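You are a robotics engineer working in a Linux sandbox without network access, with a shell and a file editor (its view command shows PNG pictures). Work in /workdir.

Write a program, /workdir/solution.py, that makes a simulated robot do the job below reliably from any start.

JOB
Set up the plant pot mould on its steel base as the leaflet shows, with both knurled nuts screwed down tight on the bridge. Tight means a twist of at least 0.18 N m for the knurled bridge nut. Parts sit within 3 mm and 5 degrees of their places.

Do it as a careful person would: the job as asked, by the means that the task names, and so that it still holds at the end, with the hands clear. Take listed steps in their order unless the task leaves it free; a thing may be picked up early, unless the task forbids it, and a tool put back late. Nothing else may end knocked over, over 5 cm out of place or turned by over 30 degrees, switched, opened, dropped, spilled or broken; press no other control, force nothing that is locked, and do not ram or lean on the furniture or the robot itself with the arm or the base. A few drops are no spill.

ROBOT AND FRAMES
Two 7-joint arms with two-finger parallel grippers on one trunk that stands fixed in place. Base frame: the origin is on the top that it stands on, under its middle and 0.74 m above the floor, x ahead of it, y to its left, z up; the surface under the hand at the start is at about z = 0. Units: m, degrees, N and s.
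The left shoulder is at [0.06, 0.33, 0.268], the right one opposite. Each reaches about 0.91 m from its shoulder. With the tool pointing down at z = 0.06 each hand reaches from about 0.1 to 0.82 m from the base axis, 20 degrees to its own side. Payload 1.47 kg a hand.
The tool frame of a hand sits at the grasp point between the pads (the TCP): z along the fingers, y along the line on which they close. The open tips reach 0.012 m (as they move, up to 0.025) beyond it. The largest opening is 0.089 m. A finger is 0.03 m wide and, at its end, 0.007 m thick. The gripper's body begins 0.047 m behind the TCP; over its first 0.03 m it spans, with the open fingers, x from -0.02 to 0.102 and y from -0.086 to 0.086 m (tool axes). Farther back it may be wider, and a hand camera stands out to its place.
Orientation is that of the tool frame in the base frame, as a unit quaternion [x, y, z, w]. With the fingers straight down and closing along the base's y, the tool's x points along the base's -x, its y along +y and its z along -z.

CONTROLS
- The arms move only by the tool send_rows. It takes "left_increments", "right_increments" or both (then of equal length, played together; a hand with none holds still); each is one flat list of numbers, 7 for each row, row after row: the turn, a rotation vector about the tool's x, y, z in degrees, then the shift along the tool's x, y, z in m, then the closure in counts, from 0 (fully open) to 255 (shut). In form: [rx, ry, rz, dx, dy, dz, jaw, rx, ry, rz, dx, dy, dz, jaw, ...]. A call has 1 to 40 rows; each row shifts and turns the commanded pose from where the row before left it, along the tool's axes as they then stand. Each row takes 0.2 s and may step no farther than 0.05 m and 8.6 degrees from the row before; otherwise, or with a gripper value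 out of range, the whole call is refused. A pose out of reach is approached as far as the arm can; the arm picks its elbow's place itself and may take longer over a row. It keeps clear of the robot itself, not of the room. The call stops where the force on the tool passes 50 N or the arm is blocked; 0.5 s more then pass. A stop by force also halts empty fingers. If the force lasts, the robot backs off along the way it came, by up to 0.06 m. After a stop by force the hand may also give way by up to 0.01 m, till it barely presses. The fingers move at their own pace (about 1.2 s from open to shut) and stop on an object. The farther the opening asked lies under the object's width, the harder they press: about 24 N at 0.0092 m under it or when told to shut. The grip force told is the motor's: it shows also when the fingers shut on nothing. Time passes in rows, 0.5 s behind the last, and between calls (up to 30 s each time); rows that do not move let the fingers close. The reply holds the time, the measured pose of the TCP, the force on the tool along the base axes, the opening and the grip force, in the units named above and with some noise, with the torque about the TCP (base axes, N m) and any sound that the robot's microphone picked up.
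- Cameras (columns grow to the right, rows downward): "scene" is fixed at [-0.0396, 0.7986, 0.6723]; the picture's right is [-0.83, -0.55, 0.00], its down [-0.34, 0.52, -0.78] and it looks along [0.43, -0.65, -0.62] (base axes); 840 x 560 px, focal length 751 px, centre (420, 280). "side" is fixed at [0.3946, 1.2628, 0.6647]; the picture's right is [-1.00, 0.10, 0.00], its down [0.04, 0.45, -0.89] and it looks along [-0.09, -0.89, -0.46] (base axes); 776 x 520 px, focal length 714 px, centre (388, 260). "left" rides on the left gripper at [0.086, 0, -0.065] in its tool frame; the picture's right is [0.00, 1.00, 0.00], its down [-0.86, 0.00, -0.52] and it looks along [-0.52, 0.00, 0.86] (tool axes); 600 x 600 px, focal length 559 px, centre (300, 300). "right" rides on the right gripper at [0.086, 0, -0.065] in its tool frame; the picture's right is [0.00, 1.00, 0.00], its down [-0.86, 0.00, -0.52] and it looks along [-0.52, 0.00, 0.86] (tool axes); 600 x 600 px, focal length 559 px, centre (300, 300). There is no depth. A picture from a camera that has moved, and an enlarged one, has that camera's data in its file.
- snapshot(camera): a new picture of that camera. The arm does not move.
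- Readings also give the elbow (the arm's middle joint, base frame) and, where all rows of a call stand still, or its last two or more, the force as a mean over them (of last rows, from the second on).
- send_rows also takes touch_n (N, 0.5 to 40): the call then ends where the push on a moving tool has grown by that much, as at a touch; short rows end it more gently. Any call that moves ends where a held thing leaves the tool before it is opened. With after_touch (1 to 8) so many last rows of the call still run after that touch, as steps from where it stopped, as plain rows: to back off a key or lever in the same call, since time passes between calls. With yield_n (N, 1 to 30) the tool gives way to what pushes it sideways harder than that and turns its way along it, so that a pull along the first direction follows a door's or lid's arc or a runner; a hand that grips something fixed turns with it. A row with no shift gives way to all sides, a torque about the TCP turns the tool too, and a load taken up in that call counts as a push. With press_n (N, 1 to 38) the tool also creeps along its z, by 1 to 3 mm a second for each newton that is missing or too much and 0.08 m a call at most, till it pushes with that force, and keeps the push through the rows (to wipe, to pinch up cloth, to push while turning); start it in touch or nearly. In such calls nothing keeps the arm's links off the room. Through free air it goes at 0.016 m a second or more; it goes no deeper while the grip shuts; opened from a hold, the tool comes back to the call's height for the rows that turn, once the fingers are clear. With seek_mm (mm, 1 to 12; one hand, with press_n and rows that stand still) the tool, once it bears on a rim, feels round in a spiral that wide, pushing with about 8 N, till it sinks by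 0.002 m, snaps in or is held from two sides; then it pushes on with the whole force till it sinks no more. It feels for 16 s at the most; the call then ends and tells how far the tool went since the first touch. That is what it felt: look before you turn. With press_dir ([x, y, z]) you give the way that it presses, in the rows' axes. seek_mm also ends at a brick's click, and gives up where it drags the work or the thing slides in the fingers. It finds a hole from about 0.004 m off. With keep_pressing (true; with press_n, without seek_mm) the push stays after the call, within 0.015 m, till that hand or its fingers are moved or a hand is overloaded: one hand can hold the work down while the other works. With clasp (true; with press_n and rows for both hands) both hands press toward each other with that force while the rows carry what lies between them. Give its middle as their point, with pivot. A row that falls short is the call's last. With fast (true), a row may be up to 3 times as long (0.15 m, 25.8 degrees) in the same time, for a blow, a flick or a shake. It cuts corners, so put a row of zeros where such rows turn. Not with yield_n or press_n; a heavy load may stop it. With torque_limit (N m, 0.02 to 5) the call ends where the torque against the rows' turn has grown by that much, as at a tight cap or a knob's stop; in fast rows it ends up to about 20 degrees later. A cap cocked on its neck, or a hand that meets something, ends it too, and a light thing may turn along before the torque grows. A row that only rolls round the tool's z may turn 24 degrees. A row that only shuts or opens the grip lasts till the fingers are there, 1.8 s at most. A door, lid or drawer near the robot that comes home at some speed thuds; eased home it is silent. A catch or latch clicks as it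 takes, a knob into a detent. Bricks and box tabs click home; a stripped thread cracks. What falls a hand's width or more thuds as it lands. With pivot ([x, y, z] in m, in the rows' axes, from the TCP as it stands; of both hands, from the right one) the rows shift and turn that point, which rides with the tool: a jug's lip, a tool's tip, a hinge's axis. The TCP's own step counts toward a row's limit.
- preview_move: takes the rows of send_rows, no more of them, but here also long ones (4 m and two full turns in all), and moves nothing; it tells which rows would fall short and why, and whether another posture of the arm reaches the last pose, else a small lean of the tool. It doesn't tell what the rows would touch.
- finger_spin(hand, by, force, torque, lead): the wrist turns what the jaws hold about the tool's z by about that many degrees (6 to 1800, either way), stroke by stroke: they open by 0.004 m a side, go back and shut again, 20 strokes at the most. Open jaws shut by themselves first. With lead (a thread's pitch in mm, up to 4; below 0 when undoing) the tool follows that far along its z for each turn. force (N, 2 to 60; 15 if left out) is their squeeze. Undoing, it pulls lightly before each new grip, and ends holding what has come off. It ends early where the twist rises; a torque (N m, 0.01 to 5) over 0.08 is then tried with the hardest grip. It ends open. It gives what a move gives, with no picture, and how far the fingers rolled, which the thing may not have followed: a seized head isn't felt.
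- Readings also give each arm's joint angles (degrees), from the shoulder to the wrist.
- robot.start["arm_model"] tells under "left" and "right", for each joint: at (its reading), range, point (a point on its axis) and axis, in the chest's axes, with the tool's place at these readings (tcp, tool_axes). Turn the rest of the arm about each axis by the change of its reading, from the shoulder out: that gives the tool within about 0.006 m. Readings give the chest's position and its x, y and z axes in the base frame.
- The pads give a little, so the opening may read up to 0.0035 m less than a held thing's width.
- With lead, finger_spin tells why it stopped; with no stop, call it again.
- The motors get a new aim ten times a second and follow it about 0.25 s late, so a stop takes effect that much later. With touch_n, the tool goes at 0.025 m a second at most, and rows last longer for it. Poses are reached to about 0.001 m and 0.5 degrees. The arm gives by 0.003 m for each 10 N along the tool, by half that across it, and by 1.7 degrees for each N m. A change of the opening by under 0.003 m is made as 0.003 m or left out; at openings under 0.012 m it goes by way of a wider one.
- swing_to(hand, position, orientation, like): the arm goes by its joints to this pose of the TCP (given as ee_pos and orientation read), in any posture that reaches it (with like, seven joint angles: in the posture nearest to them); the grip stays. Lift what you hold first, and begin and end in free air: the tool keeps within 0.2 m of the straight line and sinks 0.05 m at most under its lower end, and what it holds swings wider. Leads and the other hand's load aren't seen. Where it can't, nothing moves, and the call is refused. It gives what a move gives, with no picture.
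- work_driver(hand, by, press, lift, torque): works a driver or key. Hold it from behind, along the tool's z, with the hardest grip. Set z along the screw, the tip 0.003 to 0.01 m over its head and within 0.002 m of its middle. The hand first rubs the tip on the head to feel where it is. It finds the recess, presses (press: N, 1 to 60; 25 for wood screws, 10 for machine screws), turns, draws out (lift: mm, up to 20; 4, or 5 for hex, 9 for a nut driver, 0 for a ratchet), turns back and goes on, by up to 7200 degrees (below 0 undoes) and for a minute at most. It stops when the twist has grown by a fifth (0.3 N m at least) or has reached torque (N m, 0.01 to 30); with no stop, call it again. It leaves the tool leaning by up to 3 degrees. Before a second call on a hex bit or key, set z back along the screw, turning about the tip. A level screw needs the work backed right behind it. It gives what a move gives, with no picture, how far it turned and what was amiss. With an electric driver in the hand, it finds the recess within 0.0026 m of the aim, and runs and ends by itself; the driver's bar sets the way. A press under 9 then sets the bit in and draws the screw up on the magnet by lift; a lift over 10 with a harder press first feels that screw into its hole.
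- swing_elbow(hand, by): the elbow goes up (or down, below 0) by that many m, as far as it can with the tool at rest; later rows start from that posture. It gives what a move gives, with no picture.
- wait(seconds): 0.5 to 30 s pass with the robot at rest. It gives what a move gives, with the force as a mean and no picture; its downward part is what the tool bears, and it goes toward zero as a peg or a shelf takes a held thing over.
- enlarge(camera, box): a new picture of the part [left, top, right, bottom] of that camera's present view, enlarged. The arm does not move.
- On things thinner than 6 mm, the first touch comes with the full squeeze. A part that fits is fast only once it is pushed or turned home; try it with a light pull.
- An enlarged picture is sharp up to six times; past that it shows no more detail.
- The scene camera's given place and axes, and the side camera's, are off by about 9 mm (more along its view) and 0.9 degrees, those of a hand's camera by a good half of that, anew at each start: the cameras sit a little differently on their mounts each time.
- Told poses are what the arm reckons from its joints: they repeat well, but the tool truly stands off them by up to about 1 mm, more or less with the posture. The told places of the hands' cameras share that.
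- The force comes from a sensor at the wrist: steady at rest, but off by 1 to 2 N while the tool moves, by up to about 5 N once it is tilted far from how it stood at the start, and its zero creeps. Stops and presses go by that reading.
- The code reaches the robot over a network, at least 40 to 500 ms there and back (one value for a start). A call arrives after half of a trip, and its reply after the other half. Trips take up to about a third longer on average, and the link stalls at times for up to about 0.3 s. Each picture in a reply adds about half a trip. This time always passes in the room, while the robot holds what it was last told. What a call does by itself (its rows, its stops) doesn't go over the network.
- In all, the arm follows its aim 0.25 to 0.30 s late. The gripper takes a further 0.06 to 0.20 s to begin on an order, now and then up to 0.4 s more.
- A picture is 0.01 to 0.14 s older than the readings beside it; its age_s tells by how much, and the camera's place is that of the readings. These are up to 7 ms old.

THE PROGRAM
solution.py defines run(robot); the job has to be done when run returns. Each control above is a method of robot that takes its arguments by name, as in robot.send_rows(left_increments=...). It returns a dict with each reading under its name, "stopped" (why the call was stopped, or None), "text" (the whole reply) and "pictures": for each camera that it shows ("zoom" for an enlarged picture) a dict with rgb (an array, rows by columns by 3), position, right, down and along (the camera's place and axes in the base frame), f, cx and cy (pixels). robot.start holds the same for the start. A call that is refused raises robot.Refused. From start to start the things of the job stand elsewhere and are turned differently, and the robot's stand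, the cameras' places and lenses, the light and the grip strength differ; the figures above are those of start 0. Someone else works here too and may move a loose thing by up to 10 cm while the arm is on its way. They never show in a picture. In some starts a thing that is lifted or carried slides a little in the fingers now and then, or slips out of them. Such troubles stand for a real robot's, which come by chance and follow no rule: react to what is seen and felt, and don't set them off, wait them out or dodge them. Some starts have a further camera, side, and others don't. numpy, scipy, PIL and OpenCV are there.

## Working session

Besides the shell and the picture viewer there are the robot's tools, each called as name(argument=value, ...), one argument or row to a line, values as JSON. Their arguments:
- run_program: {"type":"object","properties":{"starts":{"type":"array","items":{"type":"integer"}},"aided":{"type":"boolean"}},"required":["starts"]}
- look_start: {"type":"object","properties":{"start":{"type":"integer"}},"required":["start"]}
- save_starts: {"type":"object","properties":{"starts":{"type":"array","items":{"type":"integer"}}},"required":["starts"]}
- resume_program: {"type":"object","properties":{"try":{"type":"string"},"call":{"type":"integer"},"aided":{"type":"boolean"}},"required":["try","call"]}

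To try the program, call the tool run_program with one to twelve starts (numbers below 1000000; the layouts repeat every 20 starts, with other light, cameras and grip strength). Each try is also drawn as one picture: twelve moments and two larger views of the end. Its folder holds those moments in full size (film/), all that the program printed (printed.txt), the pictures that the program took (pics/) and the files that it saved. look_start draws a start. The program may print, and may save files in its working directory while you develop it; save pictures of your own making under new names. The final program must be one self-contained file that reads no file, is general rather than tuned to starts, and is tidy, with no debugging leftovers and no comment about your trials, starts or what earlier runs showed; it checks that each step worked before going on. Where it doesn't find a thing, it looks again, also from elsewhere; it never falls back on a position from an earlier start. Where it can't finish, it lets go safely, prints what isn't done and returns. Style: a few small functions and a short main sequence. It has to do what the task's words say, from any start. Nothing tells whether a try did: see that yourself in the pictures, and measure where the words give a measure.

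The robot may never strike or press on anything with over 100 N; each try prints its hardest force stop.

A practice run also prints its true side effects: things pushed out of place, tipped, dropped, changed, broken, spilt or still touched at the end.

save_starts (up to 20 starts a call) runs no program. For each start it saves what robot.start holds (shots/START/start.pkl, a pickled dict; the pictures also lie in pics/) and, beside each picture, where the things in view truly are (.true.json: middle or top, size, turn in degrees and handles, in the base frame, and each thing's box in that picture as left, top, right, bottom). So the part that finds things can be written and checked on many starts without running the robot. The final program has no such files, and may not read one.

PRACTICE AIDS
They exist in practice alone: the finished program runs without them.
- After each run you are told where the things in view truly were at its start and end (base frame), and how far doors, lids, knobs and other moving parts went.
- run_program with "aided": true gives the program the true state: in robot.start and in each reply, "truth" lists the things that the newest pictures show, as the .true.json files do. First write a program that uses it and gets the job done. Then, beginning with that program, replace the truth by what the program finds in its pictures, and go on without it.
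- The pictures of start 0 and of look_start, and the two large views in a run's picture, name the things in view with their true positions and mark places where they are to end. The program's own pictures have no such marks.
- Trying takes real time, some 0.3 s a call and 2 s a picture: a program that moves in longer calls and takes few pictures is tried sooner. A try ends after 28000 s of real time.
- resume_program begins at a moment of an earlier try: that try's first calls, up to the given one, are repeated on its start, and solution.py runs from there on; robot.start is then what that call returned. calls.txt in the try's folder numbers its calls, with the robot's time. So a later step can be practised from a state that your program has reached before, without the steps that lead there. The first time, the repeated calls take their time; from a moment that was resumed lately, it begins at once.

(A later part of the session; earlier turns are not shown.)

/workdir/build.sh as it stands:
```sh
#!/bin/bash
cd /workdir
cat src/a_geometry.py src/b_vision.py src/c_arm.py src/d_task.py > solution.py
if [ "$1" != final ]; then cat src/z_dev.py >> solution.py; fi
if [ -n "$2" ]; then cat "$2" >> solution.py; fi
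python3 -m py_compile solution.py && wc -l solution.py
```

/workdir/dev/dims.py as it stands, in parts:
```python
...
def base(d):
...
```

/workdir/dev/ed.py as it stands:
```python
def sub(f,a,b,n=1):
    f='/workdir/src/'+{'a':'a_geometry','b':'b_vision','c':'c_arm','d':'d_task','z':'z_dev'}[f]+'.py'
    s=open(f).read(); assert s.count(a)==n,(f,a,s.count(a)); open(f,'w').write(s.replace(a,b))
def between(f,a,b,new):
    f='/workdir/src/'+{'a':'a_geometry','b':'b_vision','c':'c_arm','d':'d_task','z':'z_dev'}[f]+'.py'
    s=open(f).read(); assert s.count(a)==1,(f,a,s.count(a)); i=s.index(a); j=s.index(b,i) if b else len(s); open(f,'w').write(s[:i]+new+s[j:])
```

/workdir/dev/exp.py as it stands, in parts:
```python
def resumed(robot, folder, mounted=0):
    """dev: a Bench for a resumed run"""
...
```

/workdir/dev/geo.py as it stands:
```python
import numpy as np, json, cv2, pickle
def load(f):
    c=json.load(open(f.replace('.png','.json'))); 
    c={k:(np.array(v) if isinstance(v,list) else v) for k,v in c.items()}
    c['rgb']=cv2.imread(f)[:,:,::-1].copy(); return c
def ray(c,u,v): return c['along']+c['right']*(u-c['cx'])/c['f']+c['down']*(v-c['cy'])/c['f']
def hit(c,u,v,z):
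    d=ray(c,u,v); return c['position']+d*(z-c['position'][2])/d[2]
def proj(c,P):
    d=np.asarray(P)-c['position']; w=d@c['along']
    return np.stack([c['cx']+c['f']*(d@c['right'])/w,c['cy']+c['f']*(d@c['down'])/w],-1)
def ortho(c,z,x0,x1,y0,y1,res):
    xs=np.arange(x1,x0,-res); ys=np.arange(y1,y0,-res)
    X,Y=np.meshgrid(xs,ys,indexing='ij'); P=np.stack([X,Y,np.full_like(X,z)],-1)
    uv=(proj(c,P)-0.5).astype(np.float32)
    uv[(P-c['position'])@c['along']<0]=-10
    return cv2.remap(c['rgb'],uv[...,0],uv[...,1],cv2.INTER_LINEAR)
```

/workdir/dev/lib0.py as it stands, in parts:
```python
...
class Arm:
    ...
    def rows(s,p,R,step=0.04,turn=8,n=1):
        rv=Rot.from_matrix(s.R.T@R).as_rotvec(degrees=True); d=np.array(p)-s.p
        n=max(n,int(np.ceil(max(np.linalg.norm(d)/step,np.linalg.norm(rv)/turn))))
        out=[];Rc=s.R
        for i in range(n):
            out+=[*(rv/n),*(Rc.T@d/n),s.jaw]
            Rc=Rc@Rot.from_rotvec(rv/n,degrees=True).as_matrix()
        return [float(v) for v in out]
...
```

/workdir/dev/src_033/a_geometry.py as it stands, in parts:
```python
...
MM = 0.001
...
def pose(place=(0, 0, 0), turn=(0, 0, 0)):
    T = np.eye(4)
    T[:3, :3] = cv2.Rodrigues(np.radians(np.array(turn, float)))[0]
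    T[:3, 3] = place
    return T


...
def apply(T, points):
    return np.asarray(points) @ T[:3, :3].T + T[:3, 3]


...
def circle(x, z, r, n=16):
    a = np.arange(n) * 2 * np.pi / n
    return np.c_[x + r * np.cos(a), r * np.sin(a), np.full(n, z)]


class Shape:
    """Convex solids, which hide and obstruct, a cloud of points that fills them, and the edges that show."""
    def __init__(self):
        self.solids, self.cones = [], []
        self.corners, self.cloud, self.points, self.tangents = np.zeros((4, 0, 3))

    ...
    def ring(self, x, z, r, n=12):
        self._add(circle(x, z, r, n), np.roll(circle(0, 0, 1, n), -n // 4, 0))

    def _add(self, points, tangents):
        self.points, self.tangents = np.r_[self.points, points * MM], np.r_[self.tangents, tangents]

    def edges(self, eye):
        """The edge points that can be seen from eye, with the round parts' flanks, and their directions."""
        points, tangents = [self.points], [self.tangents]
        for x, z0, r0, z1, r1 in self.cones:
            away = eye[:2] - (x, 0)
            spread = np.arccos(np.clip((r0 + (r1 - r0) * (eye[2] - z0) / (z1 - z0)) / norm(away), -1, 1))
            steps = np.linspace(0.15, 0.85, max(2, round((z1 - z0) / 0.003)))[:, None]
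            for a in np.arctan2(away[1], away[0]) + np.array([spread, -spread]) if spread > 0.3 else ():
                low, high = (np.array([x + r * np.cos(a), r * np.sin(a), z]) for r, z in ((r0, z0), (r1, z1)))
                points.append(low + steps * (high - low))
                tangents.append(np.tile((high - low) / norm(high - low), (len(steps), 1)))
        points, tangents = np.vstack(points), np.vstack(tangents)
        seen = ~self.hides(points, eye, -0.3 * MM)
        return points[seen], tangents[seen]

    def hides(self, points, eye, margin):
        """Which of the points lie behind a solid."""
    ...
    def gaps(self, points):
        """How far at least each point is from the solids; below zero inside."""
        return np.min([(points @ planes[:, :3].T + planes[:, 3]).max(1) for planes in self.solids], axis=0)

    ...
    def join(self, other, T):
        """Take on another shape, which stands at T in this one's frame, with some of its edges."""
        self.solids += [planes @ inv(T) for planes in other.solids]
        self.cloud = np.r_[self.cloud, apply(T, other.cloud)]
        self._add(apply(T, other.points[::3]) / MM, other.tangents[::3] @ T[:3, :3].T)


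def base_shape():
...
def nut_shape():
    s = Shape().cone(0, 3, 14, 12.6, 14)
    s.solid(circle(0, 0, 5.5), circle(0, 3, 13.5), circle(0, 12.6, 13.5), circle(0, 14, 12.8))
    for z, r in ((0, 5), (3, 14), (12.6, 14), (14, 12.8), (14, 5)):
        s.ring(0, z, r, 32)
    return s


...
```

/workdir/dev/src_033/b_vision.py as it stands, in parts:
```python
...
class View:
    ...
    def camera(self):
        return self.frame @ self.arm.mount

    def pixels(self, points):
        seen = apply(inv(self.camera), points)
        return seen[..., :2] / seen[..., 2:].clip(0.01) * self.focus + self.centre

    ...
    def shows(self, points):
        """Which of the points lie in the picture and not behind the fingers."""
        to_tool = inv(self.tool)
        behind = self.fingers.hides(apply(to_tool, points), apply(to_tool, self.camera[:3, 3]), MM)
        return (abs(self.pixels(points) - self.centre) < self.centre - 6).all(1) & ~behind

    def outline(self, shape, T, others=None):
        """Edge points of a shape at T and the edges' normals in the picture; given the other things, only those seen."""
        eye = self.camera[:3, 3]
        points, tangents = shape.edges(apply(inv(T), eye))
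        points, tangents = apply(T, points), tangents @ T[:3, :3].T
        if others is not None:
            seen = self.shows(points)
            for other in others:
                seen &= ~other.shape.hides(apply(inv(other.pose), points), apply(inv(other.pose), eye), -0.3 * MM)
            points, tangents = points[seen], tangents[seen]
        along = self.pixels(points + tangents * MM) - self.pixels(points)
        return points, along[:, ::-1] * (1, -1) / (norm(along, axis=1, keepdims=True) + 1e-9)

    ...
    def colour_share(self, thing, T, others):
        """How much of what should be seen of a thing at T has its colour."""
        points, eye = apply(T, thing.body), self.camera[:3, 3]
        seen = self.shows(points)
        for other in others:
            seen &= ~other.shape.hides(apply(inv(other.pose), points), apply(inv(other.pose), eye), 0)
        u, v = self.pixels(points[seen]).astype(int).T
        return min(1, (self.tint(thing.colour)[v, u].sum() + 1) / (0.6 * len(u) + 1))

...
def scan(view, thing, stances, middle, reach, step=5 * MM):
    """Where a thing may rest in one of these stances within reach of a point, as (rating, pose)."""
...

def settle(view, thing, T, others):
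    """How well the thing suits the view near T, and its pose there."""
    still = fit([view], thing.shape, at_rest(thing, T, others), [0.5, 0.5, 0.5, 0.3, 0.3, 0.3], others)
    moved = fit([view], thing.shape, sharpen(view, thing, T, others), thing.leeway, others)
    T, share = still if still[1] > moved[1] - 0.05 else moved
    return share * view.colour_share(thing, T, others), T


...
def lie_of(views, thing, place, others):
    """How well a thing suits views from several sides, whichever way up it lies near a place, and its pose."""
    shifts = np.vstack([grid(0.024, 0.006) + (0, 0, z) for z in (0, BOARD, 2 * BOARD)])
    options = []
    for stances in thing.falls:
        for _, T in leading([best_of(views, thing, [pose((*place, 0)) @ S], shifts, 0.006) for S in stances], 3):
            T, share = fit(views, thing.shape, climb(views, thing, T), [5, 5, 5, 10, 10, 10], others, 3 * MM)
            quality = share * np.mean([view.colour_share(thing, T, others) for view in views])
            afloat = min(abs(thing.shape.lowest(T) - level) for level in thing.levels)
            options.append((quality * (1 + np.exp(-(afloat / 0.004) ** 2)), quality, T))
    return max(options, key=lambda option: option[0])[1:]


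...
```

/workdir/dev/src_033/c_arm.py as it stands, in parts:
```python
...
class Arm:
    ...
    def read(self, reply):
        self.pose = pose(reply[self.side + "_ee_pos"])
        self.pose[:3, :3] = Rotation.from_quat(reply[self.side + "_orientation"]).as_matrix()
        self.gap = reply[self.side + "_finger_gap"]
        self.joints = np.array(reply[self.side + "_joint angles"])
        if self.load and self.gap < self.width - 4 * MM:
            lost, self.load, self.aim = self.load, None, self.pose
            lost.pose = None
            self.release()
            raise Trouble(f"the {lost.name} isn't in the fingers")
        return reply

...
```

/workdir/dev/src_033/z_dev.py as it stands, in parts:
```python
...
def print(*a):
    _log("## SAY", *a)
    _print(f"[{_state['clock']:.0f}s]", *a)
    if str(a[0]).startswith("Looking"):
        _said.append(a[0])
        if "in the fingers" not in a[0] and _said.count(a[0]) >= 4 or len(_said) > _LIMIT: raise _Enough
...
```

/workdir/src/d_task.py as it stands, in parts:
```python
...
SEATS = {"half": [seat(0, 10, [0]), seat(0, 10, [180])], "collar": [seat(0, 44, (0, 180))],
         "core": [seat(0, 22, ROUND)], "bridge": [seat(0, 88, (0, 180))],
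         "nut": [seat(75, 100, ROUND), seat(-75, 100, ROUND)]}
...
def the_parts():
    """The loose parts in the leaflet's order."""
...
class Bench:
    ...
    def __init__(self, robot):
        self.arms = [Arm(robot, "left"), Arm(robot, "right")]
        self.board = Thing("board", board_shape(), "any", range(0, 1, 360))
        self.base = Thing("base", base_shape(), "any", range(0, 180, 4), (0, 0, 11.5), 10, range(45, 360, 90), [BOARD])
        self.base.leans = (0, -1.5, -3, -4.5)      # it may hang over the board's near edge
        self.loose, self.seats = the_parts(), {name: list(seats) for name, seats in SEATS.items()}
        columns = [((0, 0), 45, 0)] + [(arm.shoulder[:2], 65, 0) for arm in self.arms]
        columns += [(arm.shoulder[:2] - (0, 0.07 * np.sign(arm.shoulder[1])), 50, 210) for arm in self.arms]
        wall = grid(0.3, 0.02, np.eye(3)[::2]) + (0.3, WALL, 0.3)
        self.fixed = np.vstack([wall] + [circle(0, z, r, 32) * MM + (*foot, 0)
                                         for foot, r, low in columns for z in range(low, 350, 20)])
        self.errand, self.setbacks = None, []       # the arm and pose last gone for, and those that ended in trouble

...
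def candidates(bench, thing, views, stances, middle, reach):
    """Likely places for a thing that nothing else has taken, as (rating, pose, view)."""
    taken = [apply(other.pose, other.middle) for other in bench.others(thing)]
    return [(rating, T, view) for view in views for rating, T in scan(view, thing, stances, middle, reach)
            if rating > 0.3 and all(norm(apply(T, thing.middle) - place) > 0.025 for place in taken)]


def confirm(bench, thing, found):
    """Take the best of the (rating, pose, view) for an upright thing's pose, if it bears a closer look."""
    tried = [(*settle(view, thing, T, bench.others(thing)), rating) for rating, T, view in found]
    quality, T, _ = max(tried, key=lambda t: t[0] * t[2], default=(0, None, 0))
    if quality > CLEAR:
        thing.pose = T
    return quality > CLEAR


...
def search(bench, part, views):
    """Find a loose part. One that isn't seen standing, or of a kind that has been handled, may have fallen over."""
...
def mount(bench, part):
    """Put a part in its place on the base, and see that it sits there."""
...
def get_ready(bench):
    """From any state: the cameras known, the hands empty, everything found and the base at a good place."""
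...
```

```bash
cd /workdir/dev; python3 - <<'E'
from ed import *
sub('a','''        self.solids, self.cones = [], []
''','''        self.solids, self.cones, self.details = [], [], []      # details: shapes whose edges only show from close by
''')
sub('a','''        points, tangents = [self.points], [self.tangents]
        for x, z0''','''        shapes = [self] + (self.details if norm(eye) < 0.22 else [])
        points, tangents = [s.points for s in shapes], [s.tangents for s in shapes]
        for x, z0''')
sub('a','''        self._add(circle(x, z, r, n), np.roll(circle(0, 0, 1, n), -n // 4, 0))
''','''        self._add(circle(x, z, r, n), np.roll(circle(0, 0, 1, n), -n // 4, 0))
        return self
''')
sub('a','''    for z, r in ((0, 5), (3, 14), (12.6, 14), (14, 12.8), (14, 5)):
        s.ring(0, z, r, 32)''','''    for z, r in ((0.25, 4.2), (3, 14), (12.6, 14), (13.75, 4.2)):
        s.ring(0, z, r, 32)
    s.details = [Shape().ring(0, z, r, 32) for z, r in ((0, 5), (14, 5), (14, 12.8))]      # these tell top from bottom''')
between('b','''    def outline(self, shape, T, others=None):''','''        along = self.pixels(points + tangents''','''    def hidden(self, points, things, margin):
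        """Which of the points lie in or behind the things."""
        hidden = np.zeros(len(points), bool)
        for thing in things:
            hidden |= thing.shape.hides(apply(inv(thing.pose), points), apply(inv(thing.pose), self.camera[:3, 3]), margin)
        return hidden

    def outline(self, shape, T, others=None):
        """Edge points of a shape at T and the edges' normals in the picture; given the other things, only those seen."""
        points, tangents = shape.edges(apply(inv(T), self.camera[:3, 3]))
        points, tangents = apply(T, points), tangents @ T[:3, :3].T
        if others is not None:
            seen = self.shows(points) & ~self.hidden(points, others, -0.3 * MM)
            points, tangents = points[seen], tangents[seen]
''')
between('b','''        points, eye = apply(T, thing.body), self.camera[:3, 3]''','''        return min(1, (self.tint''','''        points = apply(T, thing.body)
        u, v = self.pixels(points[self.shows(points) & ~self.hidden(points, others, 0)]).astype(int).T
''')
sub('b','''def settle(view, thing, T, others):''','''def credit(views, thing, T, others):
    """How far the colours bear out a thing at T; not at all where it would be inside something else."""
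    if any((other.shape.gaps(apply(inv(other.pose) @ T, thing.body)) < 0).mean() > 0.35 for other in others):
        return 0
    return np.mean([view.colour_share(thing, T, others) for view in views])


def settle(view, thing, T, others):''')
sub('b','return share * view.colour_share(thing, T, others), T','return share * credit([view], thing, T, others), T')
sub('b','quality = share * np.mean([view.colour_share(thing, T, others) for view in views])','quality = share * credit(views, thing, T, others)')
sub('c','self.gap < self.width - 4 * MM','self.gap < 0.75 * self.width')
sub('d','''        self.loose, self.seats = the_parts(), {name: list(seats) for name, seats in SEATS.items()}
''','''        self.parts = the_parts()
        self.loose, self.seats = list(self.parts), {name: list(seats) for name, seats in SEATS.items()}
''')
between('d','''    """Likely places for a thing that nothing else has taken''','''def confirm''','''    """Likely places for a thing, other than where its twin is seen, as (rating, pose, view)."""
    twins = [t for t in bench.parts if t.name == thing.name and t is not thing and t.pose is not None]
    return [(rating, T, view) for view in views for rating, T in scan(view, thing, stances, middle, reach)
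            if rating > 0.3 and view.hidden(apply(T, thing.body), twins, 3 * MM).mean() < 0.5]


''')
E
cat > t38.py <<'E'
from off import *
P=the_parts(); base=base_shape()
order=[(P[0],SEATS['half'][0][0]),(P[1],SEATS['half'][1][0]),(P[2],SEATS['collar'][0][0]),(P[3],SEATS['core'][0][0]),(P[4],SEATS['bridge'][0][0]),(P[5],SEATS['nut'][0][0]),(P[6],SEATS['nut'][1][0])]
for p,S in order:
    print(p.name,[round((base.gaps(apply(pose(np.array(d)*MM)@S,p.body))<0).mean(),2) for d in ((0,0,0),(0,0,-2),(2,2,-2),(-2,-2,-2))],end=' ')
    base.join(p.shape,S); print('again',[round((base.gaps(apply(pose(np.array(d)*MM)@S,p.body))<0).mean(),2) for d in ((0,0,0),(2,2,2))])
E
python3 t38.py
```

```text
half [np.float64(0.0), np.float64(0.03), np.float64(0.07), np.float64(0.03)] again [np.float64(1.0), np.float64(0.83)]
half [np.float64(0.0), np.float64(0.03), np.float64(0.07), np.float64(0.07)] again [np.float64(1.0), np.float64(0.9)]
collar [np.float64(0.0), np.float64(0.03), np.float64(0.03), np.float64(0.07)] again [np.float64(1.0), np.float64(0.77)]
core [np.float64(0.0), np.float64(0.0), np.float64(0.0), np.float64(0.0)] again [np.float64(1.0), np.float64(0.77)]
bridge [np.float64(0.0), np.float64(0.0), np.float64(0.0), np.float64(0.0)] again [np.float64(1.0), np.float64(0.77)]
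nut [np.float64(0.03), np.float64(0.07), np.float64(0.1), np.float64(0.07)] again [np.float64(1.0), np.float64(0.9)]
nut [np.float64(0.03), np.float64(0.07), np.float64(0.1), np.float64(0.07)] again [np.float64(1.0), np.float64(0.9)]
```

```bash
cd /workdir; cat dev/resume.py dev/topple.py; grep -n "" runs/034_start21/calls.txt | awk '{print}' | sed -n 60,75p | cut -c1-120; grep " 4[34][0-9]\.[0-9]* s\| 44[0-9] s" runs/030_start14/calls.txt | cut -c1-100 | head; grep " 109[0-9]\.[0-9]* s\| 110[0-9]\.[0-9]* s\| 109[0-9] s" runs/030_start9/calls.txt | cut -c1-100 | head
```

```text
def resumed(robot, folder, mounted=0):
    """dev: a Bench for a resumed run"""
    import glob
    first = _pk.load(open("/workdir/shots/0/start.pkl", "rb"))
    now = dict(robot.start)
    for k in ("arm_model", "pictures"):
        robot.start[k] = first[k]
    bench = Bench(robot)
    for f in sorted(glob.glob(f"/workdir/runs/{folder}/v*.pkl"))[:19]:
        d = _pk.load(open(f, "rb"))
        bench.arms[d["side"] == "right"].mount = d["mount"]
    for arm in bench.arms:
        arm.calibrated = True
        arm.closure = round(255 * (1 - arm.gap / WIDEST))
    if mounted:
        F = _pk.load(open(f"/workdir/runs/{folder}/fits.pkl", "rb"))
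        last, k = {}, 0
        for f in F:
            if f.get("held"): continue
            while f["name"] == "base" and len(bench.base.shape.solids) < f["solids"] and k < mounted:
                part = bench.loose[0]; k += 1
                bench.base.pose, part.pose = last["base"], last[part.name]
                number, seat, error = bench.nearest_seat(part)
                bench.base.shape.join(part.shape, seat)
                bench.loose.remove(part)
                del bench.seats[part.name][number]
            if f["name"] == "base" or f["T"][2, 3] > (0.05 if f["name"] == "bridge" else 0.015): last[f["name"]] = f["T"]
        bench.base.pose = last["base"]
        bench.base.keep_way_round()
    return bench


GOAL = np.eye(4)
def best_stance(part, grasp, width):
    hand = hand_shape(opening_for(width))
    ups = TILTS[:, 2, :3]
    room = (hand.corners @ ups.T).min(0) - (apply(inv(grasp), part.shape.corners) @ ups.T).min(0)
    return part.resting(TILTS[np.argmax(ups @ (GOAL @ grasp)[2, :3] + np.minimum(room / MM, 1.6) * 100)] @ inv(grasp))


_tg = turning_grasps
def turning_grasps(part):
    for cost, grasp, width in _tg(part):
        S = best_stance(part, grasp, width)
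        yield cost + (np.radians(part.middle[2] / 0.005)) ** 4 * (tilt_of(S @ inv(GOAL)) ** 4 - tilt_of(S) ** 4), grasp, width


def topple(bench, part, turn):
    global GOAL
    GOAL = pose(turn=turn)
    try:
        for _ in range(3):
            turn_over(bench, part)
            if tilt_of(part.pose @ inv(GOAL)) < 15 or (len(part.yaws) == 1 and abs(tilt_of(part.pose) - tilt_of(GOAL)) < 15): break
    except Trouble as why:
        print("topple", why)
    GOAL = np.eye(4)
60:60 114.8 s wait
61:61 114.9 s snapshot
62:62 117.3 s swing_to
63:63 118.4 s wait
64:64 118.5 s snapshot
65:65 121.3 s swing_to
66:66 123.5 s swing_to
67:67 125.5 s send_rows
68:68 126.7 s wait
69:69 126.8 s snapshot
70:70 128.5 s swing_to
71:71 129.6 s wait
72:72 129.7 s snapshot
73:73 158.8 s swing_to
74:74 160.4 s swing_to
75:75 161.7 s send_rows
194 430.3 s wait
195 430.4 s snapshot
196 433.1 s send_rows
197 434.5 s send_rows
198 437.0 s swing_to
199 438.8 s send_rows
200 440.0 s send_rows
201 441.9 s send_rows
202 442.9 s send_rows
203 444.2 s swing_to
435 1090.2 s send_rows
436 1091.5 s wait
437 1091.8 s snapshot
438 1095.8 s send_rows
439 1097.1 s wait
440 1097.4 s snapshot
441 1108.5 s send_rows
```

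```bash
cd /workdir; grep " 18[0-6]\.[0-9]* s" runs/034_start21/calls.txt; grep -v "  fit v\|settle" runs/030_start9/log.txt | awk -F'[[s]' '$2>=1085 && $2<=1112' | cut -c1-150; grep -v "  fit v\|settle" runs/030_start14/log.txt | awk -F'[[s]' '$2>=436 && $2<=450' | cut -c1-150
cat > dev/cases.py <<'E'


_CASES = {184: ("034_start21", 0, 1), 444: ("030_start14", 3, 4), 1108: ("030_start9", 4, 5)}
def _run(robot):
    folder, mounted, until = _CASES[min(_CASES, key=lambda t: abs(t - robot.start["clock"]))]
    bench = resumed(robot, folder, mounted)
    for _ in range(6):
        try:
            get_ready(bench)
            while len(bench.loose) > 7 - until:
                mount(bench, bench.loose[0])
            break
        except Trouble as why:
            print(f"Looking again: {why}.")
            bench.setbacks.append(bench.errand)
    print("left:", [p.name for p in bench.loose])
E
cat dev/resume.py dev/cases.py > dev/exp.py; ./build.sh dev dev/exp.py
```

```text
84 180.1 s send_rows
85 181.9 s send_rows
86 183.6 s swing_to
87 184.8 s send_rows
88 186.0 s wait
89 186.1 s snapshot
[1085s 1347r]   left at [396.1 191.9 159.9] yaw -82.4 tilt [0.06 0.25] F [ 0.2  0.5 -0.2] gap 38.5 J [20, -15, 2, 144, 1, 51, 119] 
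[1086s 1347r]   left at [396.  192.  160.2] yaw -82.4 tilt [-0.01  0.16] F [ 0.   0.3 -0.4] gap 38.5 J [20, -15, 2, 145, 1, 51, 119] 
[1086s 1349r] view 92 left tool [396.  192.  160.2] yaw -82.4 tilt [-0.01  0.16] gap 38.5
[1090s 1353r]   left at [396.1 192.  159.6] yaw 157.4 tilt [ 0.09 -0.13] F [ 0.   0.3 -0.1] gap 38.5 J [36, -16, -14, 145, -5, 50, 4] 
[1092s 1354r]   left at [396.2 191.9 159.7] yaw 157.6 tilt [ 0.2  -0.16] F [ 0.5  0.4 -0.3] gap 38.5 J [36, -16, -14, 145, -5, 50, 4] 
[1092s 1355r] view 93 left tool [396.2 191.9 159.7] yaw 157.6 tilt [ 0.2  -0.16] gap 38.5
[1096s 1359r]   left at [395.9 192.1 159.7] yaw 37.4 tilt [-0.33 -0.11] F [ 0.1  0.1 -0.4] gap 38.5 J [53, -18, -30, 145, -11, 51, -112] 
[1097s 1361r]   left at [395.9 192.1 159.6] yaw 37.4 tilt [-0.33 -0.11] F [ 0.2  0.2 -0.3] gap 38.5 J [53, -18, -30, 145, -11, 51, -111] 
[1097s 1362r] view 94 left tool [395.9 192.1 159.6] yaw 37.4 tilt [-0.33 -0.11] gap 38.5
[1097s 1369r] ## lie v92 bridge q 0.67 middle [396.6 192.2  14.9] up [-0. -0. -1.] tilt 180 lowest 8.8
[1097s 1369r] #  find nut [350.2  39.9   8.9] yaw -0.0 tilt [0.01 0.02]
[1097s 1370r] #  find nut [ 466.5 -184.8    9. ] yaw 0.0 tilt [-0.    0.04]
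[1108s 1381r]   left at [396.1 192.  270.5] yaw 37.4 tilt [-0.29 -0.22] F [ 0.1  0.1 -0.3] gap 38.5 J [52, -25, -25, 132, -11, 71, -110] 
[1110s 1383r]   left at [385.4 181.7 270.4] yaw 44.4 tilt [ 17.43 -17.96] F [ 0.3  0.2 -0.4] gap 38.5 J [39, -27, 0, 139, -27, 67, -86] 
[1111s 1384r]   left at [385.6 181.7 270.4] yaw 44.3 tilt [ 17.32 -18.02] F [ 0.3  0.3 -0.2] gap 38.5 J [39, -27, 0, 139, -27, 67, -86] 
[437s 588r]   left at [509.3 331.4 329.5] yaw -179.9 tilt [-0.23  0.11] F [-0.3 -0.1 -0.1] gap 88.8 J [-2, -6, 1, 107, 0, 79, 0] 
[439s 590r]   right at [ 366.7 -240.1  196. ] yaw -150.5 tilt [ 0.09 -0.33] F [-0.2  0.1  0.5] gap 0.0 J [1, -29, 14, 149, 8, 59, -20] ['stopped in ro
[440s 592r]   right at [ 366.9 -240.1  196.1] yaw -150.5 tilt [ 0.09 -0.33] F [-0.2 -0.1  0.6] gap 13.9 J [1, -29, 14, 149, 8, 59, -20] 
[442s 593r]   right at [ 366.2 -240.3  236.6] yaw -150.6 tilt [ 0.12 -0.44] F [-0.2 -0.3  0.4] gap 13.9 J [1, -32, 13, 144, 8, 67, -20] 
[442s 593r] ## SAY Looking again: the core isn't in the fingers.
[443s 594r]   right at [ 365.8 -240.1  270.7] yaw -150.6 tilt [ 0.12 -0.44] F [-0.4 -0.1  0. ] gap 13.9 J [1, -32, 13, 139, 7, 73, -20] 
[444s 595r]   right at [ 430.6 -330.6  330.4] yaw 180.0 tilt [0. 0.] F [-0.3 -0.4  0.2] gap 13.9 J [0, -21, 0, 121, 0, 80, 0] 
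[446s 596r]   left at [470.5 418.8 329.7] yaw -179.9 tilt [-0.11  0.23] F [-0.5  0.1 -0.2] gap 88.8 J [-12, -11, 0, 112, 0, 79, -12] 
[447s 596r]   left at [470.5 418.9 329.8] yaw -179.9 tilt [-0.11  0.11] F [-0.4  0.1 -0.3] gap 88.8 J [-12, -11, 0, 112, 0, 79, -12] 
[447s 597r] view 44 left tool [470.5 418.9 329.8] yaw -179.9 tilt [-0.11  0.11] gap 88.8
[450s 599r]   left at [469.8 181.6 329.8] yaw -179.9 tilt [-0.11  0.11] F [-0.3 -0.2 -0.2] gap 88.8 J [20, -8, 0, 109, 0, 79, 20] 
1430 solution.py
```

resume_program(
  try="034_start21",
  call=86,
)

```text
start 21: the program ran to its end; ended at 313 s after 56 calls; force stops 0; side effects: none; picture: runs/035_start21/film.png
truly, at the start (base frame, m): steel mould base middle [0.222, 0.116, 0.063], turned -123.0 degrees; silicone mould half middle [0.279, 0.306, 0.037], turned -70.0 degrees; silicone mould half middle [0.279, -0.074, 0.037], turned 75.0 degrees; clamping collar middle [0.421, 0.42, 0.017], turned -139.0 degrees; pot core middle [0.405, -0.199, 0.05], turned -169.0 degrees; core bridge middle [0.429, 0.116, 0.025], turned -90.0 degrees; knurled bridge nut middle [0.473, 0.222, 0.016], turned -13.0 degrees; knurled bridge nut middle [0.312, -0.142, 0.016], turned -43.0 degrees; pot mould leaflet middle [0.636, 0.185, 0.133], turned -90.0 degrees; pot mould work board middle [0.339, 0.116, 0.01], turned -90.0 degrees
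truly, at the end (base frame, m): steel mould base middle [0.222, 0.116, 0.063], turned -123.0 degrees; silicone mould half middle [0.328, 0.329, 0.027], turned -72.0 degrees; silicone mould half middle [0.237, 0.106, 0.047], turned -124.0 degrees; clamping collar middle [0.421, 0.42, 0.017], turned -139.0 degrees; pot core middle [0.405, -0.199, 0.05], turned -169.0 degrees; core bridge middle [0.429, 0.116, 0.025], turned -90.0 degrees; knurled bridge nut middle [0.473, 0.222, 0.016], turned -13.0 degrees; knurled bridge nut middle [0.312, -0.142, 0.016], turned -43.0 degrees; pot mould work board middle [0.339, 0.116, 0.01], turned -90.0 degrees; pot mould leaflet middle [0.636, 0.185, 0.133], turned -90.0 degrees
[312s] left: ['half', 'collar', 'core', 'bridge', 'nut', 'nut']
```

resume_program(
  try="030_start14",
  call=203,
)

```text
start 14: the program ran to its end; ended at 836 s after 157 calls; force stops 0; side effects: none; picture: runs/036_start14/film.png
truly, at the start (base frame, m): steel mould base middle [0.199, 0.165, 0.061], turned -19.0 degrees; silicone mould half middle [0.279, 0.306, 0.037], turned -70.0 degrees; silicone mould half middle [0.279, -0.074, 0.037], turned 75.0 degrees; clamping collar middle [0.453, 0.364, 0.017], turned -88.0 degrees; pot core middle [0.368, -0.24, 0.05], turned -103.0 degrees; core bridge middle [0.429, 0.116, 0.025], turned -90.0 degrees; knurled bridge nut middle [0.486, 0.057, 0.016], turned 172.0 degrees; knurled bridge nut middle [0.49, -0.125, 0.016], turned 127.0 degrees; pot mould leaflet middle [0.63, 0.106, 0.133], turned -91.0 degrees; pot mould work board middle [0.339, 0.116, 0.01], turned -90.0 degrees
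truly, at the end (base frame, m): steel mould base middle [0.205, 0.134, 0.061], turned -13.0 degrees; silicone mould half middle [0.202, 0.117, 0.046], turned 167.0 degrees; silicone mould half middle [0.21, 0.152, 0.046], turned -13.0 degrees; clamping collar middle [0.205, 0.135, 0.06], turned 167.0 degrees; pot core middle [0.206, 0.134, 0.07], turned -36.0 degrees; core bridge middle [0.429, 0.116, 0.025], turned -90.0 degrees; knurled bridge nut middle [0.486, 0.057, 0.016], turned 172.0 degrees; knurled bridge nut middle [0.49, -0.125, 0.016], turned 127.0 degrees; pot mould work board middle [0.339, 0.116, 0.01], turned -90.0 degrees; pot mould leaflet middle [0.63, 0.106, 0.133], turned -91.0 degrees
[559s] Looking again: the core isn't in the fingers.
[723s] Looking again: the core isn't in the fingers.
[836s] left: ['bridge', 'nut', 'nut']
```

resume_program(
  try="030_start9",
  call=441,
)

```text
start 9: the program ran to its end; ended at 1953 s after 292 calls; force stops 0; side effects: none; picture: runs/037_start9/film.png
truly, at the start (base frame, m): steel mould base middle [0.18, 0.165, 0.061], turned 4.0 degrees; silicone mould half middle [0.279, 0.306, 0.037], turned -70.0 degrees; silicone mould half middle [0.279, -0.074, 0.037], turned 75.0 degrees; clamping collar middle [0.428, 0.405, 0.017], turned -173.0 degrees; pot core middle [0.375, -0.246, 0.05], turned -125.0 degrees; core bridge middle [0.429, 0.116, 0.025], turned -90.0 degrees; knurled bridge nut middle [0.35, 0.04, 0.016], turned 69.0 degrees; knurled bridge nut middle [0.466, -0.185, 0.016], turned -135.0 degrees; pot mould work board middle [0.339, 0.116, 0.01], turned -90.0 degrees; pot mould leaflet middle [0.634, 0.126, 0.133], turned -89.0 degrees
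truly, at the end (base frame, m): steel mould base middle [0.195, 0.117, 0.061], turned 18.0 degrees; silicone mould half middle [0.201, 0.099, 0.046], turned -162.0 degrees; silicone mould half middle [0.19, 0.133, 0.046], turned 18.0 degrees; clamping collar middle [0.195, 0.116, 0.06], turned -162.0 degrees; pot core middle [0.195, 0.117, 0.07], turned -47.0 degrees; core bridge middle [0.38, 0.168, 0.015], turned -90.0 degrees; knurled bridge nut middle [0.35, 0.04, 0.016], turned 70.0 degrees; knurled bridge nut middle [0.466, -0.185, 0.016], turned -135.0 degrees; pot mould work board middle [0.339, 0.116, 0.01], turned -90.0 degrees; pot mould leaflet middle [0.634, 0.126, 0.133], turned -89.0 degrees
[1433s] Looking again: the bridge isn't in the fingers.
[1504s] Looking again: no hand can get at the bridge.
[1541s] Looking again: no hand can get at the bridge.
[1589s] Looking again: no hand can get at the bridge.
[1810s] Looking again: the bridge isn't in the fingers.
[1953s] Looking again: no hand can get at the bridge.
dev: gave up
```

```bash
cd /workdir; for r in 035_start21 036_start14 037_start9; do grep "## " runs/$r/log.txt | cut -c1-170; echo; done
```

```text
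[244s 165r] ## lie v5 half q 0.90 middle [323.3 327.3  24.8] up [-0. -1. -0.] tilt 90 lowest 9.3
[283s 194r] ## take half right 0.058
[308s 224r] ## in half True (0, 0) [-0.6  0.6  1.8  0.3 -0.  -0.2]
[312s 229r] ## SAY left: ['half', 'collar', 'core', 'bridge', 'nut', 'nut']

[511s 539r] ## lie v5 core q 0.52 middle [ 182.7 -324.    16.7] up [0.   1.   0.09] tilt 85 lowest 0.0
[539s 564r] ## take core right 0.036000000000000004
[541s 565r] ## spot core [ 315. -182.   20.] tilt 60
[559s 582r] ## SAY Looking again: the core isn't in the fingers.
[630s 678r] ## lie v12 core q 0.70 middle [ 243.5 -253.9   25.9] up [0.   1.   0.09] tilt 85 lowest 9.2
[653s 698r] ## take core right 0.036000000000000004
[654s 699r] ## spot core [ 288. -167.   15.] tilt 30
[695s 737r] ## lie v15 core q 0.63 middle [ 297.6 -204.9   25.6] up [-0.01  1.    0.08] tilt 85 lowest 8.9
[717s 753r] ## take core right 0.036000000000000004
[718s 755r] ## spot core [ 298. -169.    9.] tilt 5
[723s 760r] ## SAY Looking again: the core isn't in the fingers.
[784s 825r] ## lie v22 core q 0.81 middle [ 301.9 -220.3   40.4] up [-0.  0.  1.] tilt 0 lowest 10.1
[805s 838r] ## take core right 0.016
[832s 866r] ## in core True (0, 0) [ 0.2 -0.1 -1.8 -0.1  0.2 -0.1]
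[836s 870r] ## SAY left: ['bridge', 'nut', 'nut']

[1171s 746r] ## take bridge left 0.024
[1173s 747r] ## spot bridge [380. 168.   9.] tilt 0
[1209s 785r] ## lie v5 bridge q 0.71 middle [379.8 167.6  15.1] up [-0.  0. -1.] tilt 180 lowest 8.9
[1234s 800r] ## take bridge left 0.024
[1236s 802r] ## spot bridge [380. 168.  11.] tilt 1
[1272s 837r] ## lie v8 bridge q 0.75 middle [379.9 167.4  15. ] up [-0.  0. -1.] tilt 180 lowest 8.8
[1297s 851r] ## take bridge left 0.024
[1299s 853r] ## spot bridge [380. 168.  11.] tilt 1
[1335s 888r] ## lie v11 bridge q 0.76 middle [379.3 167.6  15. ] up [-0.  0. -1.] tilt 180 lowest 8.8
[1361s 902r] ## take bridge left 0.024
[1362s 904r] ## spot bridge [380. 168.  11.] tilt 1
[1399s 936r] ## lie v14 bridge q 0.74 middle [380.1 167.4  15.2] up [ 0. -0. -1.] tilt 180 lowest 9.1
[1426s 953r] ## take bridge left 0.024
[1428s 955r] ## spot bridge [380. 168.  11.] tilt 1
[1433s 959r] ## SAY Looking again: the bridge isn't in the fingers.
[1504s 1031r] ## lie v21 bridge q 0.46 middle [379.1 169.5   6. ] up [-0.    0.01 -1.  ] tilt 180 lowest -0.2
[1504s 1035r] ## SAY Looking again: no hand can get at the bridge.
[1541s 1082r] ## SAY Looking again: no hand can get at the bridge.
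[1589s 1130r] ## SAY Looking again: no hand can get at the bridge.
[1674s 1196r] ## take bridge left 0.024
[1676s 1197r] ## spot bridge [380. 168.  11.] tilt 1
[1712s 1234r] ## lie v36 bridge q 0.77 middle [380.5 167.5  14.9] up [-0. -0.  1.] tilt 0 lowest 8.7
[1739s 1250r] ## take bridge left 0.024
[1740s 1252r] ## spot bridge [380. 168.  11.] tilt 1
[1777s 1288r] ## lie v39 bridge q 0.77 middle [379.9 167.8  14.8] up [0. 0. 1.] tilt 0 lowest 8.6
[1803s 1303r] ## take bridge left 0.024
[1805s 1305r] ## spot bridge [380. 168.  11.] tilt 1
[1810s 1310r] ## SAY Looking again: the bridge isn't in the fingers.
[1881s 1382r] ## lie v46 bridge q 0.77 middle [391.3 179.9  14.9] up [-0.    0.01 -1.  ] tilt 179 lowest 8.6
[1911s 1400r] ## take bridge left 0.024
[1912s 1402r] ## spot bridge [380. 168.  11.] tilt 1
[1953s 1437r] ## lie v49 bridge q 0.38 middle [379.2 168.9   5.4] up [-0.  0. -1.] tilt 180 lowest -0.7
[1953s 1441r] ## SAY Looking again: no hand can get at the bridge.
```

View /workdir/runs/037_start9/film.png

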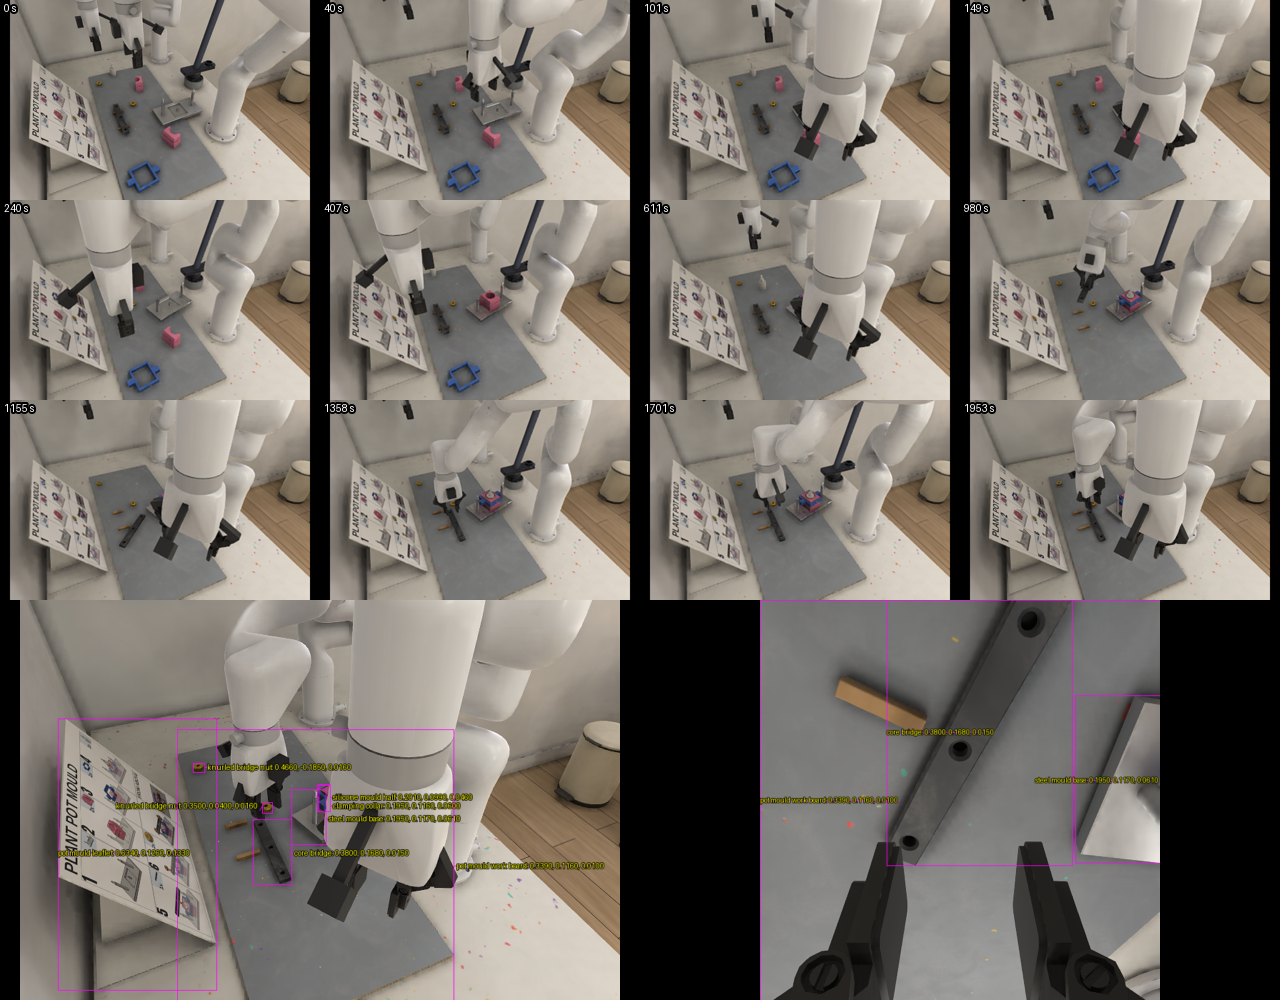

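```bash
cd /workdir; grep "fit v23 \|fit v51 \|fit v48 " runs/037_start9/log.txt | cut -c1-150; python3 - <<'E'
import cv2, numpy as np,pickle
A=[cv2.imread(f'runs/037_start9/v{n:03d}.jpg') for n in (49,50,51)]
cv2.imwrite('dev/a.png',np.hstack(A))
E
```

```text
[1504s 1026r]       fit v23 [379.1 169.4  -0.1] yaw 91.0 tilt [0.07 0.35] share 0.41 moved [ 0.48  0.13  0.92  0.35 -0.08  0.19]
[1504s 1027r]       fit v23 [378.8 169.5   0.6] yaw -89.3 tilt [-0.46  0.49] share 0.33 moved [-0.55  1.38  0.72  8.32 -0.19  0.19]
[1504s 1027r]       fit v23 [379.5 153.7  -2.7] yaw -89.6 tilt [ 2.94 -5.57] share 0.10 moved [-1.47 -0.47  0.23 -1.75  0.04  0.07]
[1504s 1028r]       fit v23 [379.1 169.5  -0.1] yaw -89.1 tilt [0.07 0.3 ] share 0.44 moved [-0.45 -0.21  0.92 -1.19 -1.07  0.45]
[1504s 1028r]       fit v23 [379.1 169.4  -0.1] yaw 91.0 tilt [0.08 0.38] share 0.37 moved [ 0.48  0.04  0.88 -0.57 -0.48 -0.28]
[1504s 1029r]       fit v23 [379.2 158.5  -0.1] yaw -89.1 tilt [0.06 0.37] share 0.17 moved [ 0.53  0.05  1.89 -0.25 -1.12  0.49]
[1504s 1030r]       fit v23 [379.1 169.4  -0.1] yaw -89.0 tilt [0.07 0.34] share 0.39 moved [-0.47 -0.29  0.92 -2.19  0.14  0.18]
[1504s 1031r]       fit v23 [379.1 169.5  12. ] yaw -116.1 tilt [ -39.09 -175.36] share 0.46 moved [-0.5   0.22  1.04  1.58 -0.61  0.47]
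[1504s 1031r]       fit v23 [379.1 169.3  -0.2] yaw 91.0 tilt [0.15 0.45] share 0.33 moved [ 0.33 -0.06  0.8  -1.31  0.15 -0.58]
[1881s 1379r]       fit v48 [391.2 179.9   8.9] yaw -90.8 tilt [0.12 0.64] share 0.76 moved [ 0.25 -0.21 -0.06 -0.64  0.11 -0.03]
[1881s 1379r]       fit v48 [391.2 179.9   8.9] yaw 89.2 tilt [0.12 0.64] share 0.76 moved [ 0.75  0.22 -0.06  0.64 -0.11 -0.03]
[1881s 1379r]       fit v48 [391.2 179.9   8.9] yaw 89.2 tilt [0.12 0.63] share 0.76 moved [-0.2   0.27 -0.06  1.24 -0.61  0.5 ]
[1881s 1380r]       fit v48 [391.2 179.9   8.9] yaw -90.8 tilt [0.12 0.63] share 0.76 moved [-0.76 -0.32 -0.08 -1.56  0.22 -0.02]
[1881s 1380r]       fit v48 [391.2 179.9   8.9] yaw 89.2 tilt [0.12 0.64] share 0.76 moved [-0.24  0.11 -0.09 -0.28 -0.18 -0.02]
[1881s 1381r]       fit v48 [391.2 179.9   8.9] yaw -90.8 tilt [0.12 0.63] share 0.76 moved [ 0.25 -0.31 -0.08 -1.59  0.11  0.44]
[1881s 1381r]       fit v48 [391.3 179.9  20.9] yaw -110.1 tilt [ -32.51 -176.38] share 0.77 moved [-0.76  0.29  0.08  1.23  0.18 -0.31]
[1881s 1382r]       fit v48 [391.1 176.5   8.9] yaw 89.2 tilt [0.18 0.59] share 0.14 moved [ 0.21  0.1  -0.09 -1.03  0.56 -0.45]
[1881s 1382r]       fit v48 [391.2 179.9   8.9] yaw 89.2 tilt [0.12 0.65] share 0.76 moved [-0.27  0.06  0.93 -1.11  0.17 -0.18]
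[1953s 1433r]       fit v51 [379.1 168.8  -0.8] yaw -90.0 tilt [-0.12  0.42] share 0.31 moved [-0.37 -0.33  0.22 -0.42 -0.12  0.52]
[1953s 1434r]       fit v51 [379.1 168.8  -0.8] yaw 90.0 tilt [-0.12  0.42] share 0.31 moved [0.37 0.33 0.22 0.42 0.12 0.52]
[1953s 1434r]       fit v51 [379.6 156.   -2.2] yaw -89.5 tilt [1.11 0.85] share 0.11 moved [-0.44  0.14  1.78 -0.84 -0.72 -0.04]
[1953s 1435r]       fit v51 [379.1 168.8  -0.8] yaw -89.9 tilt [-0.11  0.4 ] share 0.31 moved [-0.31 -0.4   1.2  -1.36 -0.8   0.34]
[1953s 1435r]       fit v51 [379.1 168.8  -0.9] yaw 90.0 tilt [-0.18  0.51] share 0.34 moved [ 0.28  0.24  1.11 -0.44  0.73  0.42]
[1953s 1436r]       fit v51 [379.1 168.8  -0.7] yaw -89.9 tilt [-0.07  0.35] share 0.32 moved [-0.43 -0.35  0.25 -0.55  0.29 -0.27]
[1953s 1437r]       fit v51 [379.2 168.9  11.4] yaw -102.2 tilt [ -19.02 -178.8 ] share 0.38 moved [-0.5   0.42  1.64  1.6   0.32  0.34]
[1953s 1437r]       fit v51 [379.2 168.8  11.2] yaw 114.7 tilt [  38.56 -175.43] share 0.30 moved [ 0.37 -0.   -1.22  2.21 -0.02  0.2 ]
[1953s 1437r]       fit v51 [379.1 168.8  -0.8] yaw -90.0 tilt [-0.13  0.41] share 0.32 moved [-0.4  -0.51  0.23 -2.28  0.16  0.57]
```

View /workdir/dev/a.png

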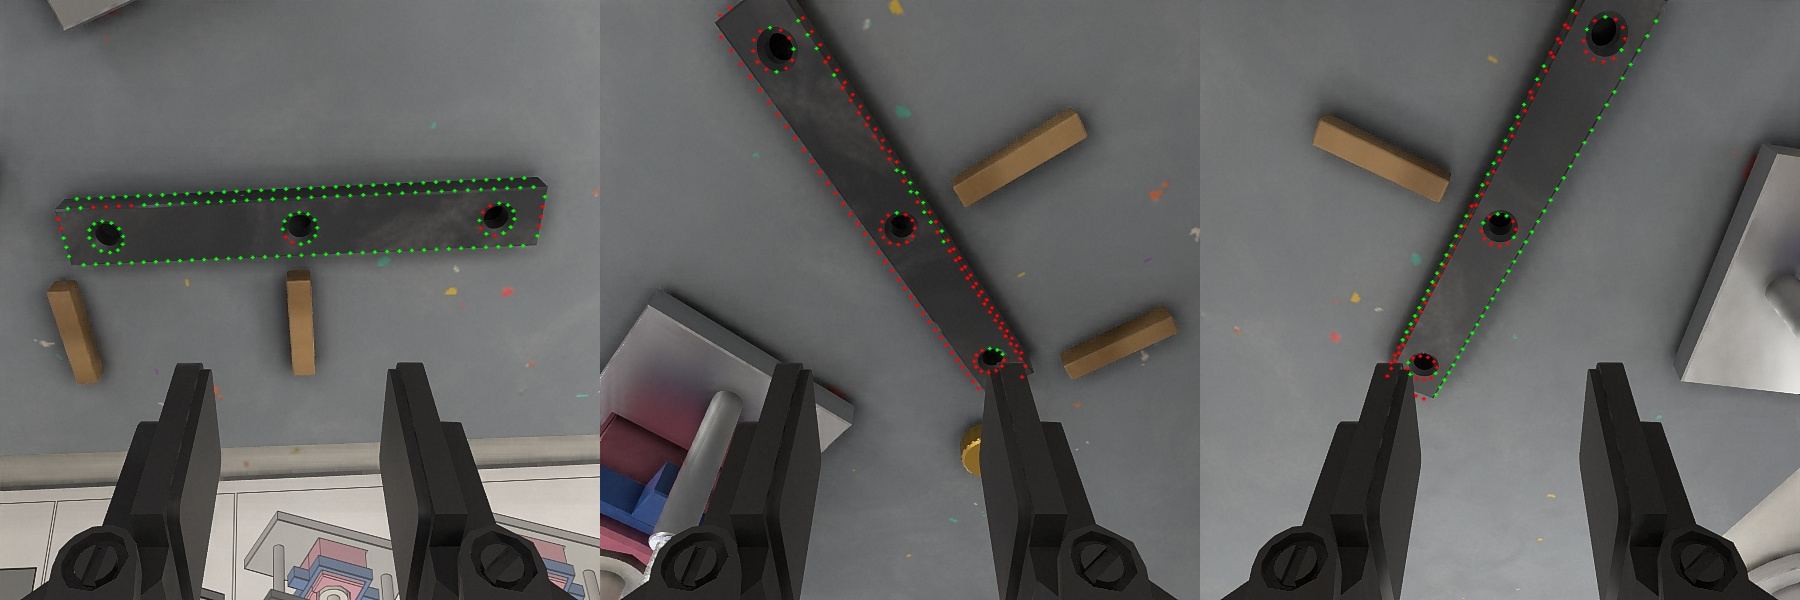

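```bash
cd /workdir; python3 - <<'E'
import glob,re
tk=0
for f in sorted(glob.glob('runs/*/log.txt')):
    L=open(f).read().split('\n'); take=None; rows=[]; n=0
    for i,l in enumerate(L):
        if '## take' in l: take=i; n+=1
        if '## SAY' in l and "n't in the fingers" in l and 'dev:' not in l and take is not None and '034_start21' not in f:
            P=[x for x in L[take:i] if re.search(r'\]   (left|right) at',x) and L[take].split()[-2] in x]
            g=[(int(x[1:x.index('s')]),[float(v) for v in re.search(r'at \[(.*?)\]',x)[1].split()],float(re.search(r'gap (\S+)',x)[1])) for x in P]
            k=next((j for j,x in enumerate(g) if x[2]<0.75*g[0][2]),0)
            rows.append(f"   {L[take].split()[4]:7s} call#{k} after {g[k][0]-g[0][0]}s dz {g[k][1][2]-g[0][1][2]:.0f} dxy {((g[k][1][0]-g[0][1][0])**2+(g[k][1][1]-g[0][1][1])**2)**.5:.0f} at {g[k][1]} prev {g[k-1][1]}")
    if rows: print(f[5:-8],'takes',n); print('\n'.join(rows))
E
```

```text
Traceback (most recent call last):
  File "<stdin>", line 11, in <module>
IndexError: list index out of range
```

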